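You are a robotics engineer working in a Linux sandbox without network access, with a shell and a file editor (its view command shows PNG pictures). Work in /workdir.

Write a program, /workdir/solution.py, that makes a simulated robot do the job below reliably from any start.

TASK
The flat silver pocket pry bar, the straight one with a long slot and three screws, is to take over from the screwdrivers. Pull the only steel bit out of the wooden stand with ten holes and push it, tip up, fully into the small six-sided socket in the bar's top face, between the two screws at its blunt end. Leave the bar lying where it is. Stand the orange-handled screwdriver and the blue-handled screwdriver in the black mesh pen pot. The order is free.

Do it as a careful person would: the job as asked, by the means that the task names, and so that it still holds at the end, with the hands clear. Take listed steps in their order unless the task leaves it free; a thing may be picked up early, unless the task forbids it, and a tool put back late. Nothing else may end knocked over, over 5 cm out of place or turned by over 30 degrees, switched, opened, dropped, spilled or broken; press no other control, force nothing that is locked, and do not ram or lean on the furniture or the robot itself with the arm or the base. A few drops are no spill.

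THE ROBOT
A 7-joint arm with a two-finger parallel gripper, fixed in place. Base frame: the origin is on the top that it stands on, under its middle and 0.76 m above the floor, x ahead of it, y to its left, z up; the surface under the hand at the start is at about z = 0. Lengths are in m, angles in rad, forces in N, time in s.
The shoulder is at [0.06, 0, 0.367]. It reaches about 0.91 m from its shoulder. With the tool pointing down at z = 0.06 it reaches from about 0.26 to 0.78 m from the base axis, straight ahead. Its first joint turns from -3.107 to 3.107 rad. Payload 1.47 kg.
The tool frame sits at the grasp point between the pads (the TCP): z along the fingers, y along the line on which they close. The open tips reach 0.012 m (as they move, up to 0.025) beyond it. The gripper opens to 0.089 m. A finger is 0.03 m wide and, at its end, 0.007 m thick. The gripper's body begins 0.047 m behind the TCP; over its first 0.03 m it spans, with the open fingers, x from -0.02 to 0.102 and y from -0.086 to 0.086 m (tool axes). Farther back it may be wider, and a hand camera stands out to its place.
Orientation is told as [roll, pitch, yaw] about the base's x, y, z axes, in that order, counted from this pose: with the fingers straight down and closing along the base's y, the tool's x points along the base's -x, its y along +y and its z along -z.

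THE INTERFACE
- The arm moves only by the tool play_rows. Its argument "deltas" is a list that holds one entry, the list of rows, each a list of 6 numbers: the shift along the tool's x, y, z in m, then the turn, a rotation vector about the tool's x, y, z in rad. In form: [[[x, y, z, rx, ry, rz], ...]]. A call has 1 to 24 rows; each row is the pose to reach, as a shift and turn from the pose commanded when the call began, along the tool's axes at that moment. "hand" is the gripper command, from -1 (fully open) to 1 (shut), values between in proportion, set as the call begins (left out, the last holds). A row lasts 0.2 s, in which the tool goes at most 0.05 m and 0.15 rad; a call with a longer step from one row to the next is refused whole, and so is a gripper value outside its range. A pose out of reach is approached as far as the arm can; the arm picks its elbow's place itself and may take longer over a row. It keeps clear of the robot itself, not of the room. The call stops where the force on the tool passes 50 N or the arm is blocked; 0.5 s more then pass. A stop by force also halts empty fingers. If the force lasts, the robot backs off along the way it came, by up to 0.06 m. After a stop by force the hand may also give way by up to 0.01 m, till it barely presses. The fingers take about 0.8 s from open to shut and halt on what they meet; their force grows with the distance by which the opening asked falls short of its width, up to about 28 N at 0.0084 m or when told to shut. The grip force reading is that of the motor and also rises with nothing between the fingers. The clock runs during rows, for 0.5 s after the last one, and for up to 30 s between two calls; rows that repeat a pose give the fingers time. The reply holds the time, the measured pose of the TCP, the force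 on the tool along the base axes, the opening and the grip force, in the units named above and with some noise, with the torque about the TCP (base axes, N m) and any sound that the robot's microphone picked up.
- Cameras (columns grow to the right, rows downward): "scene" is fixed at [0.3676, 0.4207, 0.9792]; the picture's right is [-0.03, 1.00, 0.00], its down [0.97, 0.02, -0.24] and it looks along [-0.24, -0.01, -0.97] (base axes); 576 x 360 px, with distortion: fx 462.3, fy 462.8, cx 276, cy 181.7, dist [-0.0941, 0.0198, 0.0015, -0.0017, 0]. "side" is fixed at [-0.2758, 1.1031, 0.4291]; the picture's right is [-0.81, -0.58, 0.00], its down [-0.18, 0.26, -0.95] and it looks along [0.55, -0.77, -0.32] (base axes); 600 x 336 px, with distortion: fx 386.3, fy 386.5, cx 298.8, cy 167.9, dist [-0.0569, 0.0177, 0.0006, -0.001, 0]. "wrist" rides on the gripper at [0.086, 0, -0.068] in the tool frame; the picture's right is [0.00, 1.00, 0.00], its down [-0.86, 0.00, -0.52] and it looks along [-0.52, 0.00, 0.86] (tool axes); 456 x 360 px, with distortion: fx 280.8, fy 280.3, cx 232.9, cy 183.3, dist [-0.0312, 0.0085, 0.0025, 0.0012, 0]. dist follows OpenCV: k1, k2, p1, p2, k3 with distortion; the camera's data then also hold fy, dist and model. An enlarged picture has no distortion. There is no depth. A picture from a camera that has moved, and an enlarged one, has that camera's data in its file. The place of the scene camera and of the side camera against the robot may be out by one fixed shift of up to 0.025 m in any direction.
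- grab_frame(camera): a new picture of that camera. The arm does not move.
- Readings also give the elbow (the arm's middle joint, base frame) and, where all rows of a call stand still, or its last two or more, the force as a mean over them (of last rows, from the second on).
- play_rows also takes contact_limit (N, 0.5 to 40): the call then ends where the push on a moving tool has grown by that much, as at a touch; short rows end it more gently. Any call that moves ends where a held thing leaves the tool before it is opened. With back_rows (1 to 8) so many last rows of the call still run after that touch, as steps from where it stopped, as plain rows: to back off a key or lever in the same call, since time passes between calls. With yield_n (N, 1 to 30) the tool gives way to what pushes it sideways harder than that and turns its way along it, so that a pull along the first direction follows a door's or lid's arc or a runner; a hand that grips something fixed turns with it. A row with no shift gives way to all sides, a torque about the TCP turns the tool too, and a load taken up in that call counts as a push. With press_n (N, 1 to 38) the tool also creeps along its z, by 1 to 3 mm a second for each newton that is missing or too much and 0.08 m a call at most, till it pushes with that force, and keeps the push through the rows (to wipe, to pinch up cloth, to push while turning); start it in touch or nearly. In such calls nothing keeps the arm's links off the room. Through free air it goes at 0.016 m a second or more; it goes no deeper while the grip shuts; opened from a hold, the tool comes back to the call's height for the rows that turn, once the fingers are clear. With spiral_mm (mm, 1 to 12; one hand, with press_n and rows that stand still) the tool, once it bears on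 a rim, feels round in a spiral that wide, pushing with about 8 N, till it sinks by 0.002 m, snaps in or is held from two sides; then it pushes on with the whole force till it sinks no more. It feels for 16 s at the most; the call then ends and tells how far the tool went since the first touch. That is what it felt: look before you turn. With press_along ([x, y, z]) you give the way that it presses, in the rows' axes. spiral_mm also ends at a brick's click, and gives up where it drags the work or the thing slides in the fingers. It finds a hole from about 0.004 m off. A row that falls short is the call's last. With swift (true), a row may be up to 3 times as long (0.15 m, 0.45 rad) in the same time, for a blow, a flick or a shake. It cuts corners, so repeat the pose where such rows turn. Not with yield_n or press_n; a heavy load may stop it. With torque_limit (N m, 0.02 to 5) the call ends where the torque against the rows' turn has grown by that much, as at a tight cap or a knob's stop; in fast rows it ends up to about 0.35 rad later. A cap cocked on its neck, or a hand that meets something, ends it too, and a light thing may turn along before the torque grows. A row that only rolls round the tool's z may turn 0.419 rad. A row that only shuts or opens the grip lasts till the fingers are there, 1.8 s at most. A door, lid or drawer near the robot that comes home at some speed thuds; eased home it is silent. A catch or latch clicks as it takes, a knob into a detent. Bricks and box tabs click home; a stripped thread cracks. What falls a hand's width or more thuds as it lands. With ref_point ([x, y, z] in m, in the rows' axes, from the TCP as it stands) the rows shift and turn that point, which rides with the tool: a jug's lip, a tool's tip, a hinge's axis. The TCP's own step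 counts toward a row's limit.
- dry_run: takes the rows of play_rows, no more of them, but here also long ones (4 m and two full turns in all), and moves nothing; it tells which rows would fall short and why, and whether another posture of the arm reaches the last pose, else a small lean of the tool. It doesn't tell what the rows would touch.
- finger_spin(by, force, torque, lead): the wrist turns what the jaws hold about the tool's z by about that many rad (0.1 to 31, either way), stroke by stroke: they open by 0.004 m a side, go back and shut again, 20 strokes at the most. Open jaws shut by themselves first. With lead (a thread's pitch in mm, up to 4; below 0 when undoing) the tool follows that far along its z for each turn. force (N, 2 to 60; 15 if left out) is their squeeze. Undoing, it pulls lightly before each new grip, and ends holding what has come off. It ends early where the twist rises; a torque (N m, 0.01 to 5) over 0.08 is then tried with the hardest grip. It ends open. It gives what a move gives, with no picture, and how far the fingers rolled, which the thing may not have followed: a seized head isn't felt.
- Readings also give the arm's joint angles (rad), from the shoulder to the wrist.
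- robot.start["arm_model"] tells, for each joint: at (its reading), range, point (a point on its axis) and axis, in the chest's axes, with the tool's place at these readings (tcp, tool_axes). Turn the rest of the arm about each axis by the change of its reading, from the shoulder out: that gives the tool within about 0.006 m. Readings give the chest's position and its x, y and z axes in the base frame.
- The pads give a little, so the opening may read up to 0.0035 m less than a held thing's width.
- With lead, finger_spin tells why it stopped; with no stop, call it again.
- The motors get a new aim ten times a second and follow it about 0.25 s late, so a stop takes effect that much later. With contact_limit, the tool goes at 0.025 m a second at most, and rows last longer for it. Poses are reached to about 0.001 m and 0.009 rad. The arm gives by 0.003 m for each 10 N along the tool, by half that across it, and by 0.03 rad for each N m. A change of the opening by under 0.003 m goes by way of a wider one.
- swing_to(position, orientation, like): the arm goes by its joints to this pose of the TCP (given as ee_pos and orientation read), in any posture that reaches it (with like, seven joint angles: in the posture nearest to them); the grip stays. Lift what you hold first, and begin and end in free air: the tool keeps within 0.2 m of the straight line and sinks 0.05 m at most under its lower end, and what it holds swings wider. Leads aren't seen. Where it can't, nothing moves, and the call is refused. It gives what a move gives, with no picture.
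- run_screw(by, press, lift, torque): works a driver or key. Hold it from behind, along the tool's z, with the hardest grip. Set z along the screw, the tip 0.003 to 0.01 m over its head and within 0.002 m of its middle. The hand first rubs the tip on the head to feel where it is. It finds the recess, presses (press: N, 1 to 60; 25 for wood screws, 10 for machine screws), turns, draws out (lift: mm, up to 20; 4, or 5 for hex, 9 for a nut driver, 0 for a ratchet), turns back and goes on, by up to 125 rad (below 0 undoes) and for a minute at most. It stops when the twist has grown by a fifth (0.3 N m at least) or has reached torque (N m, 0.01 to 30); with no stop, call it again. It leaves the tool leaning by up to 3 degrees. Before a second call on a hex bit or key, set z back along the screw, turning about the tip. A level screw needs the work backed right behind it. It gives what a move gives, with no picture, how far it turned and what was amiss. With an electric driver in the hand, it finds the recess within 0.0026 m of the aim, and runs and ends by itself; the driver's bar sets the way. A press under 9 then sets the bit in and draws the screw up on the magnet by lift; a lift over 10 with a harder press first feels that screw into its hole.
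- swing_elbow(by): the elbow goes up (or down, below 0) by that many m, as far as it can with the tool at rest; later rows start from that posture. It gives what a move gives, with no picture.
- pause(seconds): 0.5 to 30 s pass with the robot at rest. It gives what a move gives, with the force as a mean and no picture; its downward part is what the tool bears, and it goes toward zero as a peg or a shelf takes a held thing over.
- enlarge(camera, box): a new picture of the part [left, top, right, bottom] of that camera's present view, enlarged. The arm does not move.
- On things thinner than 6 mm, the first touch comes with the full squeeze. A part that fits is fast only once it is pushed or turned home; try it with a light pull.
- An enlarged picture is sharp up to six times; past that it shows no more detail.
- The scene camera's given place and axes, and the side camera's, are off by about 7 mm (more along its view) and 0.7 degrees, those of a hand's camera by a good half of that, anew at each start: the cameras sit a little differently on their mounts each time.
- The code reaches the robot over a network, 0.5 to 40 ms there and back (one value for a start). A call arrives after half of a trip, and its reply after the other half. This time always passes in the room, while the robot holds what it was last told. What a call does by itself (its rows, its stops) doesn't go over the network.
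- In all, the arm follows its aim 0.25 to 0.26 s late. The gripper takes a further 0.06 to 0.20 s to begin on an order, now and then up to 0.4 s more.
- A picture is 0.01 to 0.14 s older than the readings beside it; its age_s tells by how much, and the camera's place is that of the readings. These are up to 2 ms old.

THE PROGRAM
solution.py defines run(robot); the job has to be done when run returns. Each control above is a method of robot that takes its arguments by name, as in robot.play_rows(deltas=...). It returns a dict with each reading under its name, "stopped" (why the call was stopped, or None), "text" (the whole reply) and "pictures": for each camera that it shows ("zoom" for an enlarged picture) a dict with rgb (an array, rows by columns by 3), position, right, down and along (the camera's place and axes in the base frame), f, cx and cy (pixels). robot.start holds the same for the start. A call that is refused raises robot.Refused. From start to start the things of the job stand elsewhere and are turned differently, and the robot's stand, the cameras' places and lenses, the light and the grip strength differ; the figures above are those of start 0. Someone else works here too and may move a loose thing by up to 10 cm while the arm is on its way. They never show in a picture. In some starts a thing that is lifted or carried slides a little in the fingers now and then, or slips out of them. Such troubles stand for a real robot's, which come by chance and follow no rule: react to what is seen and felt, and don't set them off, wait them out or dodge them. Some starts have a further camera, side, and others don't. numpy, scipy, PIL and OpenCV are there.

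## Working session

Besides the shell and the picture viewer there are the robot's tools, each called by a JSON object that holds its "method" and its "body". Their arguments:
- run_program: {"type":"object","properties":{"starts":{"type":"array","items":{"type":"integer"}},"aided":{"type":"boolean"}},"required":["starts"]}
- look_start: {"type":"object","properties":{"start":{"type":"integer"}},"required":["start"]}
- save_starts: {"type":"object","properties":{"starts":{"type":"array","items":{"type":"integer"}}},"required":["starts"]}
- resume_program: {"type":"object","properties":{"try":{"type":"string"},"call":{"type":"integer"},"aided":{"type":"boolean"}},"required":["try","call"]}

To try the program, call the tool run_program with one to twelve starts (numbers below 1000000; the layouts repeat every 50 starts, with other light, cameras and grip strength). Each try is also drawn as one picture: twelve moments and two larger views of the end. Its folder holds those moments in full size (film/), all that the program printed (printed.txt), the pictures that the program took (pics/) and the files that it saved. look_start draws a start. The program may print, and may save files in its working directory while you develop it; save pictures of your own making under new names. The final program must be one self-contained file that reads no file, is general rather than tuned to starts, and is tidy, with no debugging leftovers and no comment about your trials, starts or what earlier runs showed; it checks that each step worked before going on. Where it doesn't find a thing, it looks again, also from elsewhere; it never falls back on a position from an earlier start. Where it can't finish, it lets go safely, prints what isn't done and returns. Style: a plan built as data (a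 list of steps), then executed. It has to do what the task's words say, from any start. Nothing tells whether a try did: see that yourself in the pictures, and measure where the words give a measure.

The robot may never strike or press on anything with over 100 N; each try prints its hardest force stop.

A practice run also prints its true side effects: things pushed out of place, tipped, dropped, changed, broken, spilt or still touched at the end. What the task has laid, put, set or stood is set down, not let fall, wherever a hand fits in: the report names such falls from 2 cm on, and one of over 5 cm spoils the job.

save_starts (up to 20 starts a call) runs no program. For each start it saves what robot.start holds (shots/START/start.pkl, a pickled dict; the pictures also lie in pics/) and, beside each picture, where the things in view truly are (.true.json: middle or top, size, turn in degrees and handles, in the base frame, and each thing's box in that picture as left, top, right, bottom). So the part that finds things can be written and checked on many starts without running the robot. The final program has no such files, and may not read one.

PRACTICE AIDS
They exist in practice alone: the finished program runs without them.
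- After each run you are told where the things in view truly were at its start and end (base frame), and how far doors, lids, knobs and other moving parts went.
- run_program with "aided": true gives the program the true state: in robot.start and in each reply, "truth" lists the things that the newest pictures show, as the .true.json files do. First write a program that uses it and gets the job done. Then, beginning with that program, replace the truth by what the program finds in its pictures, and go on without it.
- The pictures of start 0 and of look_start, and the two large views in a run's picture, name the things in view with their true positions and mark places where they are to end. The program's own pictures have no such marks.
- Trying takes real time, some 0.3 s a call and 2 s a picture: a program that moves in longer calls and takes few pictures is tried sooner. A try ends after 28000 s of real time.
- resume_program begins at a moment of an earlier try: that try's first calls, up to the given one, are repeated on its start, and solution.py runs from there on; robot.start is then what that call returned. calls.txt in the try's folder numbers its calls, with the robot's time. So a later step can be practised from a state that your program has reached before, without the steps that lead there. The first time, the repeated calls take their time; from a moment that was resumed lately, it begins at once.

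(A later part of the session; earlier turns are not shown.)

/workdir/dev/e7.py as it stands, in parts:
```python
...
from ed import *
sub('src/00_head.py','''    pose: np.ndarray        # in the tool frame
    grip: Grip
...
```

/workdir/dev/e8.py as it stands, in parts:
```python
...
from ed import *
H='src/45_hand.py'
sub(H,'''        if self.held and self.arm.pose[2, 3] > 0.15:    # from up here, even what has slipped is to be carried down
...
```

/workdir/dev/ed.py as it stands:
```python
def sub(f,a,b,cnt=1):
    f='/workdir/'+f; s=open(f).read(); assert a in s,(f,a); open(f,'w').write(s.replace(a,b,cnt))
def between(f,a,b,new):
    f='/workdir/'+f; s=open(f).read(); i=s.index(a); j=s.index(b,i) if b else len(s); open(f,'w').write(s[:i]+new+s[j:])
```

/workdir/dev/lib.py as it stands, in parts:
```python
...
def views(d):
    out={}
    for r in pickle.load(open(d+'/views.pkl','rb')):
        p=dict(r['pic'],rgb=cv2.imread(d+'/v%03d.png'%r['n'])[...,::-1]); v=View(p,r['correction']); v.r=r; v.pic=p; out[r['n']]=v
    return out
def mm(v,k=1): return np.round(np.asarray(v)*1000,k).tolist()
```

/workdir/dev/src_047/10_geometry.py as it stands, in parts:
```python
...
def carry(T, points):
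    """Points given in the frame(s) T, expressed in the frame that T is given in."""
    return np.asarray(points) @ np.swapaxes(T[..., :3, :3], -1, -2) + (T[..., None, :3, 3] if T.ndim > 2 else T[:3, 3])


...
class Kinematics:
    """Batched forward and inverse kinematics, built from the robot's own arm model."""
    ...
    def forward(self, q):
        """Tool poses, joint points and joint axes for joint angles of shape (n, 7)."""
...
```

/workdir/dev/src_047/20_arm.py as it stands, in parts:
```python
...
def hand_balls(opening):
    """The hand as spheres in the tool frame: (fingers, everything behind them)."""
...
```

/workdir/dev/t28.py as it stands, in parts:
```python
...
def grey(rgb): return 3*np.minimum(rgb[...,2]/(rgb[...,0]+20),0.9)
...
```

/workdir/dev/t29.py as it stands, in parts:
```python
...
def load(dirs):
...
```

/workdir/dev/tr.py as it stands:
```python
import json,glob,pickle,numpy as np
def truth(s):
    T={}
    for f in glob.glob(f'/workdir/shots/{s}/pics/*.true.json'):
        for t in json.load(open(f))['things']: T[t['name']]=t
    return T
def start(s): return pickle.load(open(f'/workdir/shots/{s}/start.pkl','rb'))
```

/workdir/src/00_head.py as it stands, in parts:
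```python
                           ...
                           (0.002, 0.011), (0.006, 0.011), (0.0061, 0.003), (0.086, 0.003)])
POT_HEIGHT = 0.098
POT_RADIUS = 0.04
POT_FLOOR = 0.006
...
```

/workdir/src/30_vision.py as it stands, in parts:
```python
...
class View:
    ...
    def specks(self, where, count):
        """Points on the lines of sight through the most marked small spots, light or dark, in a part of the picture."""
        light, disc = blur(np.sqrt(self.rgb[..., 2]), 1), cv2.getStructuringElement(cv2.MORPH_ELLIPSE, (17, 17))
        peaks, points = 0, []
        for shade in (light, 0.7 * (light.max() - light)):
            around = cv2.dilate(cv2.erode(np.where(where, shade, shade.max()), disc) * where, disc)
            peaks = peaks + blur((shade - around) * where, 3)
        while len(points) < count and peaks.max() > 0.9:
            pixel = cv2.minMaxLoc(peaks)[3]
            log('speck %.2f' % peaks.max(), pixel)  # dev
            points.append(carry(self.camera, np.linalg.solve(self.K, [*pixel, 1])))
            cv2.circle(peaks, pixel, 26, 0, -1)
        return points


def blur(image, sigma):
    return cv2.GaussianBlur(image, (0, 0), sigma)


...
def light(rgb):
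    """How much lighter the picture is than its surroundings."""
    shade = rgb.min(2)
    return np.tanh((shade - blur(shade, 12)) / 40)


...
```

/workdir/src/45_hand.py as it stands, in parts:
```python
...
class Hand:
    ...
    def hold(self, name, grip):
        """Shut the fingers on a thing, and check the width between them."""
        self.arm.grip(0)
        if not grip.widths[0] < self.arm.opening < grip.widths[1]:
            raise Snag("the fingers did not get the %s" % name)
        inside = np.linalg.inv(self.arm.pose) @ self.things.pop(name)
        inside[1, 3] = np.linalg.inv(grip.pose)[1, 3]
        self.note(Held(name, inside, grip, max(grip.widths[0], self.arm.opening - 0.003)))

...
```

{"method": "run_program", "body": {"starts": [177,178,179,180], "aided": true}}

```text
start 177: the program ran to its end; ended at 443 s after 307 calls; force stops 0; side effects: none; picture: runs/050_start177/film.png
truly, at the start (base frame, m): size fifteen star bit middle [0.203, 0.35, 0.023], turned 0.0 degrees; pry bar side socket top [0.339, 0.553, 0.003], turned -92.0 degrees; cross screwdriver middle [0.195, 0.625, 0.011], turned -176.0 degrees; pen pot middle [0.4, 0.212, 0.049], turned 102.0 degrees; flat screwdriver middle [0.491, 0.633, 0.011], turned -14.0 degrees; bit stand middle [0.216, 0.35, 0.01], turned -90.0 degrees; pry bar cover plate middle [0.337, 0.512, 0.008], turned -92.0 degrees; flat bit middle [0.337, 0.511, 0.006], turned -92.0 degrees; cross bit middle [0.336, 0.476, 0.006], turned -92.0 degrees; pocket pry bar middle [0.337, 0.5, 0.004], turned -92.0 degrees
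truly, at the end (base frame, m): size fifteen star bit middle [0.203, 0.35, 0.023], turned 0.0 degrees; pry bar side socket top [0.339, 0.553, 0.003], turned -92.0 degrees; cross screwdriver middle [0.392, 0.217, 0.077], turned -25.0 degrees; pen pot middle [0.4, 0.212, 0.049], turned 102.0 degrees; flat screwdriver middle [0.408, 0.203, 0.079], turned 152.0 degrees; threadlocker cap middle [0.541, 0.17, 0.067], turned -77.0 degrees; threadlocker stick middle [0.541, 0.17, 0.034], turned -77.0 degrees; bit stand middle [0.216, 0.35, 0.01], turned -90.0 degrees; magnetic bit handle middle [0.244, 0.015, 0.011], turned 1.0 degrees; tin lid middle [0.42, -0.1, 0.057], turned -90.0 degrees; wristwatch middle [0.606, 0.36, 0.005], turned -93.0 degrees; lever-lid tin middle [0.42, -0.1, 0.029], turned -90.0 degrees; cross bit middle [0.336, 0.476, 0.006], turned -92.0 degrees; pocket pry bar middle [0.337, 0.5, 0.004], turned -92.0 degrees; flat bit middle [0.337, 0.511, 0.006], turned -92.0 degrees; pry bar cover plate middle [0.337, 0.512, 0.008], turned -92.0 degrees
truly, parts that move: calliper slide slides from 0 (shut) to 100 (open) mm: -0 at the start, -0 to -0 on the way, -0 at the end
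stand the orange screwdriver in the pot: the orange is not where it was
stand the orange screwdriver in the pot: the orange slipped in the fingers
stand the blue screwdriver in the pot: the way is not free (faked)
stand the blue screwdriver in the pot: the way is not free (faked)
real 421s, 87 pictures

start 178: the program ran to its end; ended at 402 s after 278 calls; force stops 0; side effects: none; picture: runs/050_start178/film.png
truly, at the start (base frame, m): pry bar side socket top [0.139, 0.603, 0.003], turned -92.0 degrees; cross screwdriver middle [0.154, 0.7, 0.011], turned -155.0 degrees; pen pot middle [0.136, 0.377, 0.049], turned 23.0 degrees; flat screwdriver middle [0.311, 0.715, 0.011], turned 92.0 degrees; bit stand middle [0.017, 0.4, 0.01], turned -90.0 degrees; cross bit middle [0.136, 0.526, 0.006], turned -92.0 degrees; pocket pry bar middle [0.137, 0.55, 0.004], turned -92.0 degrees; pry bar cover plate middle [0.138, 0.562, 0.008], turned -92.0 degrees; flat bit middle [0.138, 0.561, 0.006], turned -92.0 degrees
truly, at the end (base frame, m): size fifteen star bit middle [0.004, 0.4, 0.023], turned 0.0 degrees; pry bar side socket top [0.139, 0.603, 0.003], turned -92.0 degrees; cross screwdriver middle [0.126, 0.374, 0.078], turned 34.0 degrees; pen pot middle [0.135, 0.378, 0.049], turned 24.0 degrees; flat screwdriver middle [0.146, 0.372, 0.079], turned 171.0 degrees; tip-end screw middle [0.135, 0.501, 0.007], turned -92.0 degrees; bit stand middle [0.017, 0.4, 0.01], turned -90.0 degrees; cross bit middle [0.136, 0.526, 0.006], turned -92.0 degrees; pocket pry bar middle [0.137, 0.55, 0.004], turned -92.0 degrees; pry bar cover plate middle [0.138, 0.562, 0.008], turned -92.0 degrees; flat bit middle [0.138, 0.561, 0.006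], turned -92.0 degrees; wristwatch middle [0.407, 0.41, 0.005], turned -93.0 degrees
truly, parts that move: calliper slide slides from 0 (shut) to 100 (open) mm: -0 at the start, -0 to -0 on the way, -0 at the end
stand the orange screwdriver in the pot: the orange slipped in the fingers
stand the blue screwdriver in the pot: the way is not free (faked)
stand the blue screwdriver in the pot: the way is not free (faked)
real 385s, 77 pictures

start 179: the program ran to its end; ended at 622 s after 439 calls; force stops 0; side effects: none; picture: runs/050_start179/film.png
truly, at the start (base frame, m): size fifteen star bit middle [0.052, 0.45, 0.023], turned 0.0 degrees; pry bar side socket top [0.188, 0.653, 0.003], turned -92.0 degrees; cross screwdriver middle [0.294, 0.752, 0.011], turned 33.0 degrees; pen pot middle [0.365, 0.35, 0.049], turned 96.0 degrees; flat screwdriver middle [0.31, 0.526, 0.011], turned 164.0 degrees; bit stand middle [0.065, 0.45, 0.01], turned -90.0 degrees
truly, at the end (base frame, m): size fifteen star bit middle [0.052, 0.45, 0.023], turned 0.0 degrees; pry bar side socket top [0.188, 0.653, 0.003], turned -92.0 degrees; cross screwdriver middle [0.371, 0.342, 0.078], turned 117.0 degrees; pen pot middle [0.365, 0.35, 0.049], turned 95.0 degrees; flat screwdriver middle [0.353, 0.349, 0.078], turned -37.0 degrees; threadlocker cap middle [0.535, 0.27, 0.067], turned -80.0 degrees; threadlocker stick middle [0.535, 0.27, 0.034], turned -80.0 degrees; wristwatch middle [0.455, 0.46, 0.005], turned -93.0 degrees; torch middle [0.545, 0.47, 0.022], turned -86.0 degrees; magnetic bit handle middle [0.244, 0.115, 0.011], turned 1.0 degrees; tin lid middle [0.42, 0.0, 0.057], turned -90.0 degrees; bunch of keys middle [0.475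, 0.64, 0.003], turned -60.0 degrees; coin middle [0.56, 0.615, 0.001], turned -90.0 degrees; pocket pry bar middle [0.186, 0.6, 0.004], turned -92.0 degrees; lever-lid tin middle [0.42, 0.0, 0.029], turned -90.0 degrees; bit stand middle [0.065, 0.45, 0.01], turned -90.0 degrees
stand the orange screwdriver in the pot: the orange slipped in the fingers
stand the blue screwdriver in the pot: the way is not free (faked)
stand the blue screwdriver in the pot: the way is not free (faked)
stand the blue screwdriver in the pot: a swing was stopped: the held thing left the tool; the commanded pose is now the measured one
stand the blue screwdriver in the pot: a swing was stopped: the held thing left the tool; the commanded pose is now the measured one
stand the blue screwdriver in the pot: the blue slipped in the fingers
real 574s, 132 pictures

start 180: the program ran to its end; ended at 361 s after 257 calls; force stops 0; side effects: none; picture: runs/050_start180/film.png
truly, at the start (base frame, m): size fifteen star bit middle [0.016, 0.45, 0.023], turned 0.0 degrees; pry bar side socket top [0.151, 0.653, 0.003], turned -92.0 degrees; cross screwdriver middle [0.137, 0.781, 0.011], turned -99.0 degrees; pen pot middle [0.254, 0.35, 0.049], turned -159.0 degrees; flat screwdriver middle [0.327, 0.777, 0.011], turned 62.0 degrees; bit stand middle [0.029, 0.45, 0.01], turned -90.0 degrees
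truly, at the end (base frame, m): size fifteen star bit middle [0.016, 0.45, 0.023], turned 0.0 degrees; pry bar side socket top [0.151, 0.653, 0.003], turned -92.0 degrees; cross screwdriver middle [0.261, 0.343, 0.077], turned 119.0 degrees; pen pot middle [0.254, 0.35, 0.049], turned -158.0 degrees; flat screwdriver middle [0.242, 0.351, 0.079], turned -31.0 degrees; tip-end screw middle [0.147, 0.551, 0.007], turned -92.0 degrees; wristwatch middle [0.419, 0.46, 0.005], turned -93.0 degrees; bit stand middle [0.029, 0.45, 0.01], turned -90.0 degrees; magnetic bit handle middle [0.244, 0.115, 0.011], turned 1.0 degrees; cross bit middle [0.148, 0.576, 0.006], turned -92.0 degrees; threadlocker cap middle [0.535, 0.27, 0.067], turned -80.0 degrees; pocket pry bar middle [0.149, 0.6, 0.004], turned -92.0 degrees; flat bit middle [0.15, 0.611, 0.006], turned -92.0 degrees; pry bar cover plate middle [0.15, 0.612, 0.008], turned -92.0 degrees; torch middle [0.509, 0.47, 0.022], turned -86.0 degrees; threadlocker stick middle [0.535, 0.27, 0.034], turned -80.0 degrees
truly, parts that move: calliper slide slides from 0 (shut) to 100 (open) mm: -0 at the start, -0 to -0 on the way, -0 at the end; kitchen scale tare button slides from 0 (shut) to 2 (open) mm: -0 at the start, -0 to -0 on the way, -0 at the end
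stand the orange screwdriver in the pot: the orange slipped in the fingers
stand the blue screwdriver in the pot: the way is not free (faked)
stand the blue screwdriver in the pot: the way is not free (faked)
real 358s, 75 pictures
```

```bash
cd /workdir && cat > dev/t44.py <<'EOF'
from lib import *
d=sys.argv[1]; c=np.array(eval(sys.argv[2])); h=float(sys.argv[3]); r=float(sys.argv[4])
P,start=pickle.load(open(d+'/path.pkl','rb')); K=Kinematics(start)
for i in range(1,len(P)):
    q=np.linspace(P[i-1][2],P[i][2],20); T,pts,_=K.forward(q)
    f,b=hand_balls(P[i][3]); B=np.vstack([f,b,P[i][4]]); C=carry(T,B[:,:3])
    dxy=np.maximum(np.linalg.norm(C[...,:2]-c,axis=-1)-r,0); dz=np.maximum(C[...,2]-h,0); g=np.hypot(dxy,dz)-B[:,3]
    if g.min()<0.02:
        k,j=np.unravel_index(g.argmin(),g.shape); print(i,P[i][0],P[i][1],'gap %.1f'%(1000*g.min()),'ball',j,len(f),len(f)+len(b),mm(B[j]),mm(C[k,j]),mm(T[k,:3,3]))
EOF
python dev/t44.py runs/050_start177 "(0.535,0.17)" 0.08 0.013; python - <<'EOF'
import pickle
R=pickle.load(open('/workdir/runs/050_start177/views.pkl','rb')); last=None
for r in R:
    for t in r['truth'] or []:
        if t['name']=='threadlocker stick' and (t['centre'],t['yaw'])!=last: last=(t['centre'],t['yaw']); print(r['n'],t)
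EOF
grep -n "SNAG\|RES" runs/050_start177/log.txt | cut -c1-150
```

```text
87 42 play_rows gap -2.5 ball 54 24 47 [45.0, 0.0, 50.2, 11.0] [513.6, 167.9, 16.5] [519.4, 232.1, 36.0]
88 42 swing_to gap -0.9 ball 54 24 47 [45.0, 0.0, 50.2, 11.0] [512.0, 167.4, 55.8] [517.9, 231.7, 75.2]
7 {'name': 'threadlocker stick', 'centre': [0.535, 0.17, 0.034], 'size': [0.02, 0.02, 0.068], 'yaw': -80.0, 'tilt': 0, 'foot_top_z': [0.0, 0.068]}
32 {'name': 'threadlocker stick', 'centre': [0.541, 0.17, 0.034], 'size': [0.02, 0.02, 0.068], 'yaw': -77.0, 'tilt': 0, 'foot_top_z': [0.0, 0.068]}
29:  51s #8 RES gauge 0.80 [0.0, 0.0, 0.0]
45:  72s #14 RES calibration [0.9, -0.7, 2.0, -0.6, -0.7, -0.7] 4 36 0.5
55:  85s #19 RES take orange 1
65: 101s #19 RES set down orange [0.8, 1.0, 0.1] [-0.1, 0.3, -0.1] [0.01, -0.01, 0.01]
73: 109s #21 RES take orange 0
79: 114s #22 SNAG the orange is not where it was
107: 145s #30 RES take orange 0
119: 158s #31 SNAG the orange slipped in the fingers
126: 167s #31 SNAG a swing was stopped: the held thing left the tool; the commanded pose is now the measured one
154: 200s #41 RES take orange 0
167: 216s #43 RES pot way [-0.57  0.33 -0.75] [] 0.15
173: 225s #43 RES floor [0.6, -1.6, 0.9] elev 48
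205: 263s #55 RES take blue 2
209: 266s #55 SNAG the way is not free (faked)
237: 297s #63 RES take blue 3
241: 300s #63 SNAG the way is not free (faked)
269: 332s #71 RES take blue 2
279: 350s #71 RES set down blue [1.3, -0.5, -0.6] [-0.2, 0.3, 0.6] [0.03, -0.02, 0.01]
287: 357s #73 RES take blue 0
300: 374s #75 RES pot way [ 0.62 -0.38 -0.68] [array([ 0.53, -0.19, -0.83])] 0.79
306: 382s #75 RES floor [-0.3, 0.7, 2.1] elev 43
```

```bash
cd /workdir && sed -n '116,166p' runs/050_start177/log.txt | cut -c1-210; python - <<'EOF'
import pickle
R=pickle.load(open('/workdir/runs/050_start177/views.pkl','rb')); last=None
for r in R:
    for t in r['truth'] or []:
        if t['name']=='cross screwdriver' and (t['centre'],t['yaw'])!=last: last=(t['centre'],t['yaw']); print(r['n'],t)
EOF
```

```text
 154s #31    play_rows {} t=136.8 [141.9, 678.5, 75.5] w=25.8 F [-0.4, -0.4, -0.4] 
 156s #31    swing_to {} t=139.7 [437.0, 426.1, 152.3] w=25.2 F [-0.6, -0.4, -1.6] 
 158s #31    swing_to {} t=141.4 [482.6, 165.5, 270.0] w=22.3 F [-0.8, 0.1, -0.9] 
 158s #31 SNAG the orange slipped in the fingers
 159s #31    pause {} t=142.4 [482.5, 165.7, 269.8] w=22.3 F [0.11, -0.16, -0.5] 
 160s #31    play_rows {} t=144.5 [484.5, 165.5, 329.8] w=22.3 F [-0.5, -1.3, -0.3] 
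 161s #31    play_rows {} t=146.0 [484.0, 166.2, 341.7] w=22.3 F [0.8, 0.4, -0.5] 
 161s #31    play_rows {} t=146.8 [483.7, 166.6, 341.3] w=22.3 F [-0.06, -0.16, -0.73] 
 165s #31    swing_to {} t=150.5 [488.1, 278.9, 227.4] w=22.3 F [-0.9, 0.0, -0.4] 
 167s #31    swing_to {} t=152.3 [453.3, 411.1, 148.3] w=0.0 F [-3.6, 2.3, -2.2] the held thing left the tool; the commanded pose is now the measured one heard: thud
 167s #31 SNAG a swing was stopped: the held thing left the tool; the commanded pose is now the measured one
 168s #31    play_rows {'hand': 0.7303370786516854} t=154.6 [452.8, 411.4, 147.7] w=12.0 F [0.2, -0.05, -0.13] 
 168s #31    play_rows {} t=156.0 [460.0, 419.5, 176.8] w=12.0 F [1.0, -0.3, 0.5] 
 168s #31    play_rows {} t=157.1 [461.6, 418.9, 226.4] w=12.0 F [-0.1, 0.9, -0.4] 
 169s #31    swing_to {} t=159.0 [407.9, 248.0, 304.9] w=12.0 F [-0.6, -0.3, 0.0] 
 170s #31    pause {} t=160.1 [407.6, 248.0, 304.6] w=12.0 F [0.26, -0.02, 0.08] 
 172s #32 S stand wrist 32 r=0.04 p=0.0015 | 0.84 [217.0, 349.5, 19.0] 89.9 err [1.0, -0.5]
 172s #32 S pot wrist 32 r=0.04 p=0.0015 | 0.69 [400.8, 213.3, 98.0] 0.0 err [0.8, 1.3]
 174s #33 S pot wrist 33 r=0.018 p=0.001 | 0.63 [400.2, 213.0, 98.0] 0.0 err [0.2, 1.0]
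 176s #33    swing_to {} t=164.4 [392.8, 231.3, 301.8] w=12.0 F [-0.6, 0.4, -0.4] 
 177s #33    swing_to {} t=168.0 [379.7, 212.2, 297.4] w=12.0 F [-0.4, -0.9, -0.1] 
 178s #33    pause {} t=169.0 [379.8, 212.2, 297.4] w=12.0 F [-0.04, -0.06, 0.32] 
 181s #34    swing_to {} t=172.2 [397.7, 206.6, 297.9] w=12.0 F [-0.2, -0.8, 0.0] 
 182s #34    swing_to {} t=175.1 [416.0, 200.2, 297.8] w=12.0 F [-0.5, -0.6, 0.2] 
 182s #34    pause {} t=176.1 [415.9, 200.2, 297.8] w=12.0 F [-0.14, -0.22, 0.14] 
 184s #35 in pot orange [0.37 0.01] {'name': 'cross screwdriver', 'centre': [0.515, 0.17, 0.011], 'size': [0.172, 0.026, 0.023], 'yaw': -94.0, 'tilt': 60, 'foot_top_z': [-0.006, 0.028]}
 185s #35    swing_to {} t=177.7 [365.8, 213.6, 303.8] w=12.0 F [0.2, -0.9, -0.9] 
 186s #35    pause {} t=178.7 [365.7, 213.7, 304.7] w=12.0 F [-0.07, 0.07, -0.05] 
 187s #36 S pot wrist 36 r=0.04 p=0.0015 | 0.60 [401.4, 214.4, 98.0] 0.0 err [1.4, 2.4]
 189s #37 S pot wrist 37 r=0.018 p=0.001 | 0.68 [400.9, 214.1, 98.0] 0.0 err [0.9, 2.1]
 190s #37 S orange wrist 36 r=0.04 p=0.0015 | 0.12 [484.1, 398.9, 11.5] -78.2 err [-30.9, 228.9]
 190s #37 S orange wrist 36 r=0.14 p=0.002 | 0.49 [519.2, 273.3, 11.5] 87.3 err [4.2, 103.3] | 0.36 [516.3, 201.2, 11.5] -92.8 err [1.3, 31.2]
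 193s #38 S orange wrist 38 r=0.018 p=0.001 | 0.38 [523.2, 274.3, 11.5] 85.7 err [8.2, 104.3]
 195s #39 S orange wrist 39 r=0.018 p=0.001 | 0.45 [514.8, 180.2, 11.5] -93.0 err [-0.2, 10.2]
 196s #39    swing_to {} t=182.4 [479.7, 167.7, 187.4] w=12.0 F [0.0, -1.2, -0.4] 
 196s #39    pause {} t=183.4 [479.8, 168.2, 187.6] w=12.0 F [0.02, 0.09, -0.33] 
 198s #40 S orange wrist 40 r=0.04 p=0.0015 | 0.63 [514.4, 171.4, 11.5] -95.1 err [-0.6, 1.4]
 200s #41 S orange wrist 41 r=0.018 p=0.001 | 0.64 [514.2, 170.5, 11.5] -95.2 err [-0.8, 0.5]
 200s #41 RES take orange 0
 201s #41    play_rows {'hand': 0.05617977528089879} t=185.5 [479.8, 168.2, 187.6] w=42.3 F [0.11, 0.03, -0.04] 
 201s #41    swing_to {} t=187.7 [513.4, 228.0, 129.7] w=42.3 F [-1.0, -0.3, 0.0] 
 203s #41    swing_to {} t=189.8 [522.3, 263.2, 82.0] w=42.3 F [0.3, -0.2, -0.3] 
 204s #41    pause {} t=190.8 [522.2, 263.0, 82.0] w=42.3 F [-0.02, -0.14, -0.01] 
 206s #42 S Horange wrist 42 r=0.006 p=0.0007 | 0.80 [515.2, 168.8, 11.5] -94.2
 207s #42    play_rows {'contact_limit': 4.0} t=194.0 [518.7, 232.9, 31.2] w=42.3 F [-0.3, 0.7, -0.6] 
 208s #42    play_rows {'hand': 1.0} t=195.5 [519.1, 232.6, 31.0] w=26.2 F [-0.18, 0.05, -0.07] 
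 208s #42    play_rows {} t=196.6 [519.1, 232.6, 31.0] w=26.2 F [0.02, -0.01, 0.09] 
 210s #42    play_rows {} t=199.2 [518.1, 232.4, 75.4] w=26.2 F [-0.5, 1.0, -0.8] 
 214s #42    swing_to {} t=204.1 [483.4, 166.6, 271.3] w=26.2 F [0.3, -1.4, -0.5] 
 214s #42    pause {} t=205.1 [483.4, 166.5, 271.2] w=26.2 F [0.05, 0.14, -0.69] 
 216s #43 S RIM wrist 43 r=0.006 p=0.0007 | 0.60 [402.4, 211.9, 98.0] 0.0
1 {'name': 'cross screwdriver', 'centre': [0.195, 0.625, 0.011], 'size': [0.172, 0.026, 0.023], 'yaw': -176.0, 'tilt': 0, 'foot_top_z': [0.0, 0.023]}
20 {'name': 'cross screwdriver', 'centre': [0.181, 0.577, 0.011], 'size': [0.172, 0.026, 0.023], 'yaw': -30.0, 'tilt': 0, 'foot_top_z': [0.0, 0.023]}
22 {'name': 'cross screwdriver', 'centre': [0.201, 0.659, 0.011], 'size': [0.172, 0.026, 0.023], 'yaw': -17.0, 'tilt': 0, 'foot_top_z': [0.0, 0.023]}
32 {'name': 'cross screwdriver', 'centre': [0.515, 0.17, 0.011], 'size': [0.172, 0.026, 0.023], 'yaw': -94.0, 'tilt': 60, 'foot_top_z': [-0.006, 0.028]}
43 {'name': 'cross screwdriver', 'centre': [0.484, 0.167, 0.205], 'size': [0.172, 0.026, 0.023], 'yaw': -27.0, 'tilt': 81, 'foot_top_z': [0.118, 0.292]}
44 {'name': 'cross screwdriver', 'centre': [0.391, 0.217, 0.077], 'size': [0.172, 0.026, 0.023], 'yaw': -26.0, 'tilt': 72, 'foot_top_z': [-0.005, 0.159]}
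76 {'name': 'cross screwdriver', 'centre': [0.392, 0.217, 0.077], 'size': [0.172, 0.026, 0.023], 'yaw': -25.0, 'tilt': 72, 'foot_top_z': [-0.005, 0.159]}
```

```bash
cd /workdir && python - <<'EOF'
import sys; sys.path.insert(0,'dev')
from ed import *
sub('src/45_hand.py',"self.arm.opening - 0.003)))","self.arm.opening - ROLLED)))")
sub('src/00_head.py',"POT_HEIGHT = 0.098\n","ROLLED = 0.005              # how much narrower a handle may get by rolling in the fingers\nPOT_HEIGHT = 0.098\n")
EOF
dev/b.sh final; awk 'length>120' solution.py; grep -n 'log(\|_T\b\|mm(\|# dev' solution.py; python dev/unused.py; python -m pyflakes solution.py 2>&1 | head; grep -n -B3 -A3 '^$' solution.py | awk 'NR<0'; python - <<'EOF'
import re
s=open('/workdir/solution.py').read()
print([s[:m.start()].count('\n') for m in re.finditer(r'\n{4,}',s)])
EOF
sed -n 1,400p src/10_geometry.py; sed -n 56,230p src/30_vision.py
```

```text
1605 solution.py
unused []
attrs set()
specks shadows {'light'}
share outer/undefined {'saturation', 'spread', 'hue'}
measure outer/undefined {'opening', 'self', 'front'}
misfit outer/undefined {'given', 'start', 'rays', 'clear'}
depth outer/undefined {'foot', 'mouth', 'self'}
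glide outer/undefined {'foot', 'self'}
push outer/undefined {'side', 'ahead', 'self', 'foot'}
python3.13: No module named pyflakes
[]
UP = np.array([0.0, 0.0, 1.0])
FLAT = np.array([1.0, 1.0, 0.0])       # as a factor, keeps the level part of a vector
TOOL_DOWN = np.diag([-1.0, 1.0, -1.0])


def unit(v):
    return v / np.linalg.norm(v, axis=-1, keepdims=True)


def heading(angle):
    """Level unit vector(s) at an angle from the base's x."""
    return np.stack([np.cos(angle), np.sin(angle), np.zeros_like(angle)], -1)


def bearing(v):
    return np.arctan2(v[..., 1], v[..., 0])


def wrap(angle, period=2 * np.pi):
    return (angle + period / 2) % period - period / 2


def turn(axis, angle):
    return Rotation.from_rotvec(np.asarray(axis) * np.asarray(angle)[..., None]).as_matrix()


def pose(position, axes):
    T = np.eye(4)
    T[:3, :3], T[:3, 3] = axes, position
    return T


def frame(position, x, z):
    return pose(position, np.c_[x, np.cross(z, x), z])


def shifted(T, by):
    return pose(T[:3, 3] + by, T[:3, :3])


def carry(T, points):
    """Points given in the frame(s) T, expressed in the frame that T is given in."""
    return np.asarray(points) @ np.swapaxes(T[..., :3, :3], -1, -2) + (T[..., None, :3, 3] if T.ndim > 2 else T[:3, 3])


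def level(position, z, yaw=0.0):
    """A thing's frame, flat at a height."""
    return pose([position[0], position[1], z], turn(UP, yaw))


def spun(T, angle):
    """A frame turned about its own z."""
    return T @ pose(np.zeros(3), turn(UP, angle))


def onto_level(origin, through, z):
    """Where the lines from an origin through points meet a height."""
    return origin + (through - origin) * (z - origin[..., 2:]) / (through - origin)[..., 2:]


def upright(position, yaw):
    """Tool pose with the fingers straight down."""
    return pose(position, turn(UP, yaw) @ TOOL_DOWN)


class Kinematics:
    """Batched forward and inverse kinematics, built from the robot's own arm model."""

    def __init__(self, start):
        model = start["arm_model"]
        chest = pose(start["chest position"], np.array(start["chest axes"]).T)
        self.zero = np.array(model["at"])
        self.low, self.high = np.array(model["range"]).T
        self.points = carry(chest, model["point"])
        self.axes = unit(np.array(model["axis"]) @ chest[:3, :3].T)
        self.tool = chest @ pose(model["tcp"], Rotation.from_matrix(np.array(model["tool_axes"]).T).as_matrix())
        self.shoulder = self.points[1]

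    def forward(self, q):
        """Tool poses, joint points and joint axes for joint angles of shape (n, 7)."""
        R, p = np.tile(np.eye(3), (len(q), 1, 1)), np.zeros((len(q), 3))
        points, axes = [], []
        for j in range(7):
            points.append(R @ self.points[j] + p)
            axes.append(R @ self.axes[j])
            R = R @ turn(self.axes[j], q[:, j] - self.zero[j])
            p = points[j] - R @ self.points[j]
        T = np.tile(np.eye(4), (len(q), 1, 1))
        T[:, :3, :3], T[:, :3, 3] = R @ self.tool[:3, :3], R @ self.tool[:3, 3] + p
        return T, np.stack(points, 1), np.stack(axes, 1)

    def solve(self, targets, q=None, rounds=30):
        """Joint angles for tool poses (n, 4, 4) and whether each is met; elbow up unless seeds are given."""
        fresh = q is None
        if fresh:
            q = np.tile([0.0, 0.5, 0.0, 1.7, 0.0, 0.9, 0.0], (len(targets), 1))
            q[:, 0] = bearing(targets[:, :3, 3] - 0.2 * targets[:, :3, 2] - self.shoulder)
            spin = np.swapaxes(self.forward(q)[0][:, :3, :3], 1, 2) @ targets[:, :3, :3]
            q[:, 6] = np.arctan2(spin[:, 1, 0] - spin[:, 0, 1], spin[:, 0, 0] + spin[:, 1, 1])
        for i in range(rounds + 1):
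            T, points, axes = self.forward(q)
            twist = Rotation.from_matrix(targets[:, :3, :3] @ np.swapaxes(T[:, :3, :3], 1, 2)).as_rotvec()
            error = np.c_[targets[:, :3, 3] - T[:, :3, 3], 0.3 * twist]
            if i == rounds:
                break
            J = np.swapaxes(np.concatenate([np.cross(axes, T[:, None, :3, 3] - points), 0.3 * axes], 2), 1, 2)
            inverse = np.swapaxes(J, 1, 2) @ np.linalg.inv(J @ np.swapaxes(J, 1, 2) + 3e-4 * np.eye(6))
            drift = np.zeros_like(q)
            if fresh and i < rounds - 8:
                drift[:, [2, 4]] = -q[:, [2, 4]] * [0.25, 0.1]
            step = drift + (inverse @ (error - (J @ drift[..., None])[..., 0])[..., None])[..., 0]
            q = q + step / np.maximum(1, np.abs(step).max(1, keepdims=True) / 0.4)
            if fresh:
                q[:, 6] = wrap(q[:, 6])
            q[:, :6] = np.clip(q[:, :6], self.low[:6] + 0.05, self.high[:6] - 0.05)
            q[:, 3] = np.maximum(q[:, 3], STRETCHED)
        inside = (q[:, 6] > self.low[6] + 0.1) & (q[:, 6] < self.high[6] - 0.1)
        return q, inside & (np.linalg.norm(error, axis=1) < 0.001)
        return points


def blur(image, sigma):
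    return cv2.GaussianBlur(image, (0, 0), sigma)


def edge_field(rgb):
    """Edge directions as (cos, sin) of twice their angle: about 1 long on a clean edge of either polarity."""
    shade = blur(np.sqrt(rgb + 6) / 4.5, 0.8)
    gx, gy = cv2.Sobel(shade, cv2.CV_32F, 1, 0) / 8, cv2.Sobel(shade, cv2.CV_32F, 0, 1) / 8
    energy = (gx * gx + gy * gy).mean(2)
    field = np.dstack([(gx * gx - gy * gy).mean(2), 2 * (gx * gy).mean(2)])
    return field / (0.5 * energy + 1.3 * blur(energy, 2.5) + 0.012 ** 2)[..., None]


def tint(hue, spread, saturation):
    """A measure, from 0 to 1, of how far a picture has a colour."""
    def share(rgb):
        h, s, v = cv2.split(cv2.cvtColor(blur(rgb, 0.8) / 255, cv2.COLOR_RGB2HSV))
        return (np.clip(2 - np.abs(wrap(h - hue, 360)) / spread, 0, 1) * np.clip((s - saturation) / 0.15, 0, 1)
                * np.clip(v / 0.06 - 0.5, 0, 1))
    return share


def light(rgb):
    """How much lighter the picture is than its surroundings."""
    shade = rgb.min(2)
    return np.tanh((shade - blur(shade, 12)) / 40)


def steel(rgb):
    """How grey the picture is, as against wood."""
    return 6 * np.minimum(rgb[..., 2] / (rgb[..., 0] + 20), 0.9)


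def circle(radius, x=0.0, y=0.0, corners=32):
    return ring(radius, 0, corners)[:, :2] + (x, y)


def box(left, right, half_width):
    return np.array([(left, -half_width), (right, -half_width), (right, half_width), (left, half_width)])


def stroke(points):
    """An open line, as a polygon that goes there and back."""
    return np.vstack([points, points[-2:0:-1]])


def mirrored(profile):
    return np.vstack([profile, profile[::-1] * [1, -1]])


class Shape:
    """A thing seen from above, as marks (height, colour or None for an outline, polygons) that all have to show."""

    def __init__(self, period, *marks):
        self.period, self.marks = period, marks
        self.reach = max(np.linalg.norm(polygon, axis=1).max() for mark in marks for polygon in mark[2])

    def extent(self, T, margin=0.0):
        """Points that span the shape, with a margin, at a pose."""
        points = np.vstack([np.c_[p, np.full(len(p), z)] for z, _, polygons in self.marks for p in polygons])
        return (carry(T, points) + ring(margin, 0, 4)[:, None]).reshape(-1, 3)

    def stencil(self, mark, yaw, half, pitch):
        _, colour, polygons = mark
        polygons = [polygon @ turn(UP, yaw)[:2, :2].T / pitch + half for polygon in polygons]
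        image = np.zeros((2 * half + 1, 2 * half + 1, 1 if colour else 2), np.float32)
        if colour:
            inside = cv2.fillPoly(image[..., 0], [np.rint(p * 16).astype(np.int32) for p in polygons], 1, shift=4)
            around = cv2.dilate(inside, np.ones((7, 7))) - cv2.dilate(inside, np.ones((3, 3)))
            return (inside / inside.sum() - around / around.sum())[..., None]
        starts = np.vstack(polygons)
        sides = np.vstack([np.roll(polygon, -1, 0) for polygon in polygons]) - starts
        lengths = np.linalg.norm(sides, axis=1)
        side = np.repeat(np.arange(len(sides)), np.ceil(lengths).astype(int))
        counts = np.bincount(side)[side]
        along = (np.arange(len(side)) - np.searchsorted(side, side) + 0.5) / counts
        points = starts[side] + sides[side] * along[:, None]
        values = -heading(2 * bearing(sides))[side, :2] * (lengths[side] / counts / lengths.sum())[:, None]
        cells, rest = points.astype(int), points % 1
        for step in product((0, 1), repeat=2):
            share = np.abs(1 - np.array(step) - rest).prod(1, keepdims=True)
            np.add.at(image, (cells[:, 1] + step[1], cells[:, 0] + step[0]), values * share)
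        return image

    def scores(self, view, plane, span, pitch, yaws, pool=1):
        """The fit at each yaw and each cell within `span` cells of the plane's origin; a cell is `pool` pitches."""
        half = int(self.reach / pitch / pool) + 5
        total = np.ones((len(yaws), 2 * span + 1, 2 * span + 1), np.float32)
        for mark in self.marks:
            rgb, covered = view.flatten(shifted(plane, mark[0] * plane[:3, 2]), (span + half) * pool, pitch)
            layer = (np.atleast_3d((mark[1] or edge_field)(rgb)) * covered[..., None]).astype(np.float32)
            layer = np.atleast_3d(blur(layer, 0.4 * pool)[::pool, ::pool] if pool > 1 else layer).copy()
            for i, yaw in enumerate(yaws):
                stencil = self.stencil(mark, yaw, half, pitch * pool)
                total[i] *= np.maximum(cv2.matchTemplate(layer, stencil, cv2.TM_CCORR), 0.02)
        return total ** (1 / len(self.marks))

    def search(self, view, plane, radius, pitch, swing=np.pi, count=1):
        """The best fits near a pose and in its plane, as (score, pose)."""
        pool = 2 if radius > 25 * pitch else 1
        cell = pool * pitch
        step, span = 2 * cell / self.reach, int(radius / cell) + 1
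        if swing >= self.period / 2:
            yaws = np.linspace(0, self.period, int(self.period / step) + 1, endpoint=False)
        else:
            yaws = np.arange(-np.ceil(swing / step), np.ceil(swing / step) + 1) * step
        total = self.scores(view, plane, span, pitch, yaws, pool)
        best, fits = total.max(0), []
        for _ in range(count):
            row, column = np.unravel_index(best.argmax(), best.shape)
            guess = level([(column - span) * cell, (row - span) * cell], 0, yaws[total[:, row, column].argmax()])
            fits.append(self.polish(view, plane @ guess, pitch, pool + 1))
            cv2.circle(best, (int(column), int(row)), int(0.6 * self.reach / cell), -1, -1)
        return sorted(fits, key=lambda fit: -fit[0])

    def polish(self, view, plane, pitch, span):
        step = pitch / self.reach
        total = self.scores(view, plane, span, pitch, np.arange(-span, span + 1) * step if self.period else np.zeros(1))
        top = np.array(np.unravel_index(total.argmax(), total.shape))
        place = top - (np.array(total.shape) - 1) / 2
        for axis, ahead in enumerate(np.eye(3, dtype=int)):
            if 0 < top[axis] < total.shape[axis] - 1:
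                a, b, c = (total[tuple(top + k * ahead)] for k in (-1, 0, 1))
                place[axis] += (a - c) / (2 * (a - 2 * b + c) - 1e-9)
        return float(total.max()), plane @ pose([place[2] * pitch, place[1] * pitch, 0], turn(UP, place[0] * step))


COLOURS = {"orange": tint(12, 9, 0.45), "blue": tint(212, 28, 0.2)}
HANDLES = {name: Shape(2 * np.pi, (0, None, [mirrored(DRIVER_PROFILE[:7])]),
                       (0, colour, [mirrored(DRIVER_PROFILE[:4])])) for name, colour in COLOURS.items()}
SHAFT = Shape(2 * np.pi, (0, None, [box(0.006, DRIVER_TIP, 0.003)]))
RIM = Shape(0, (0, None, [circle(POT_RADIUS)]))
BAR_OUTLINE = np.array([(-63, 9), (-63, -9), (30, -9), (78, -9), (78, -2.5), (67.3, -2.5), (67.3, 2.5), (78, 2.5),
                        (78, 9), (47.3, 9), (48.8, 5.8), (47, 3.3), (43, 1.6), (32, 9)]) / 1000
BAR_SCREWS = [circle(0.0041, -0.049), circle(0.0041, 0.0365, -0.001), circle(0.0041, 0.0616)]
BAR_SLOT = box(-0.037, 0.024, 0.004)
HEXAGON = circle(SOCKET_MOUTH / np.sqrt(3), corners=6)[:, ::-1]
SHAPES = {
    "stand": Shape(np.pi, (0, None, [box(-0.064, 0.064, 0.028)]),
                   (0, None, [circle(0.0041, x, y) for x, y, _ in STAND_HOLES])),
    "bar": Shape(2 * np.pi, (0, None, [BAR_OUTLINE]), (0, light, [box(-0.063, 0.007, 0.009)]),
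                 (0, light, [box(0.007, 0.078, 0.009)]),
                 (0, None, [box(x, x, 0.008) for x in (-0.078, -0.063, 0.078)]),
                 (0, None, BAR_SCREWS + [HEXAGON + SOCKET[:2], BAR_SLOT])),
    "pot": Shape(0, *RIM.marks, (POT_FLOOR - POT_HEIGHT, None, [circle(POT_RADIUS - 0.001)])),
    **{name: Shape(2 * np.pi, *handle.marks, *SHAFT.marks) for name, handle in HANDLES.items()},
}
BIT_OUTLINE = np.array([(-1.5, 3), (2, 2.9), (7.5, 1.6), (12.5, 1.6)]) / 1000      # one side of its taper and tip
BIT_FACE = box(-0.0125, -0.0015, 0.00183)
BIT_EDGES = [(BIT_RADIUS, BIT_FACE[2:]), (0, BIT_OUTLINE[1:3]), (0, BIT_OUTLINE[2:])]
LYING_BIT = Shape(2 * np.pi, *[(z, None, [edge * [1, side]]) for z, edge in BIT_EDGES for side in (1, -1)],
                  (0, None, [BIT_FACE[2:] * [1, side] for side in (1.94, -1.94)]),
                  (BIT_RADIUS, None, [box(-0.0125, -0.0125, 0.0018)]), (0.0012, None, [box(0.0125, 0.0125, 0.0012)]))
BIT_ON_WOOD = Shape(2 * np.pi, *LYING_BIT.marks, (BIT_RADIUS, steel, [BIT_FACE]),
                    (0.001, steel, [mirrored(BIT_OUTLINE)]), (0.0005, steel, [box(0.0055, 0.0125, 0.0016)]))
UPRIGHT_BIT = Shape(0, *[(z, None, [circle(r)]) for z, r in ((0, 0.0034), (0.011, 0.0034), (BIT_LENGTH, 0.0016))])
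BAR_DETAILS = Shape(2 * np.pi, *[(0, None, [polygon]) for polygon in
                                 [*BAR_SCREWS, BAR_SLOT, stroke(BAR_OUTLINE[3:9]), stroke(BAR_OUTLINE[9:])]])
HOLE = Shape(0, (0, None, [circle(0.0041)]))
STAR = Shape(np.pi / 3, (0, None, [circle(1, corners=24) * np.tile([0.00172, 0.00145, 0.00125, 0.00145], 6)[:, None]]))
FOOT = Shape(0, (0, None, [stroke(0.0034 * heading(np.linspace(-0.9, 0.9, 9))[:, :2])]))
MOUTH = Shape(np.pi / 3, (0, None, [HEXAGON]))
BLUNT_END = Shape(2 * np.pi, (0, None, [screw - SOCKET[:2] for screw in BAR_SCREWS[1:]]),
                  (0, None, [stroke(BAR_OUTLINE[2:]) - SOCKET[:2]]))
# The heights at which the things' outlines lie.
LEVELS = {"stand": STAND_TOP, "bar": BAR_TOP, "pot": POT_HEIGHT, "orange": DRIVER_AXIS, "blue": DRIVER_AXIS}
```

```bash
cd /workdir && python - <<'EOF'
import sys; sys.path.insert(0,'dev')
from ed import *
sub('src/30_vision.py',"        light, disc = blur(","        grey, disc = blur(")
sub('src/30_vision.py',"for shade in (light, 0.7 * (light.max() - light)):","for shade in (grey, 0.7 * (grey.max() - grey)):")
EOF
dev/b.sh final; awk 'length>120' solution.py; grep -n 'log(\|_T\b\|mm(\|# dev\|open(' solution.py; python dev/unused.py | head -3; cp solution.py dev/solution_051.py; cp -r src dev/src_051; md5sum solution.py
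```

```text
1605 solution.py
unused []
attrs set()
share outer/undefined {'spread', 'saturation', 'hue'}
cb7fe32b42b98986ade44fd6766067be  solution.py
```

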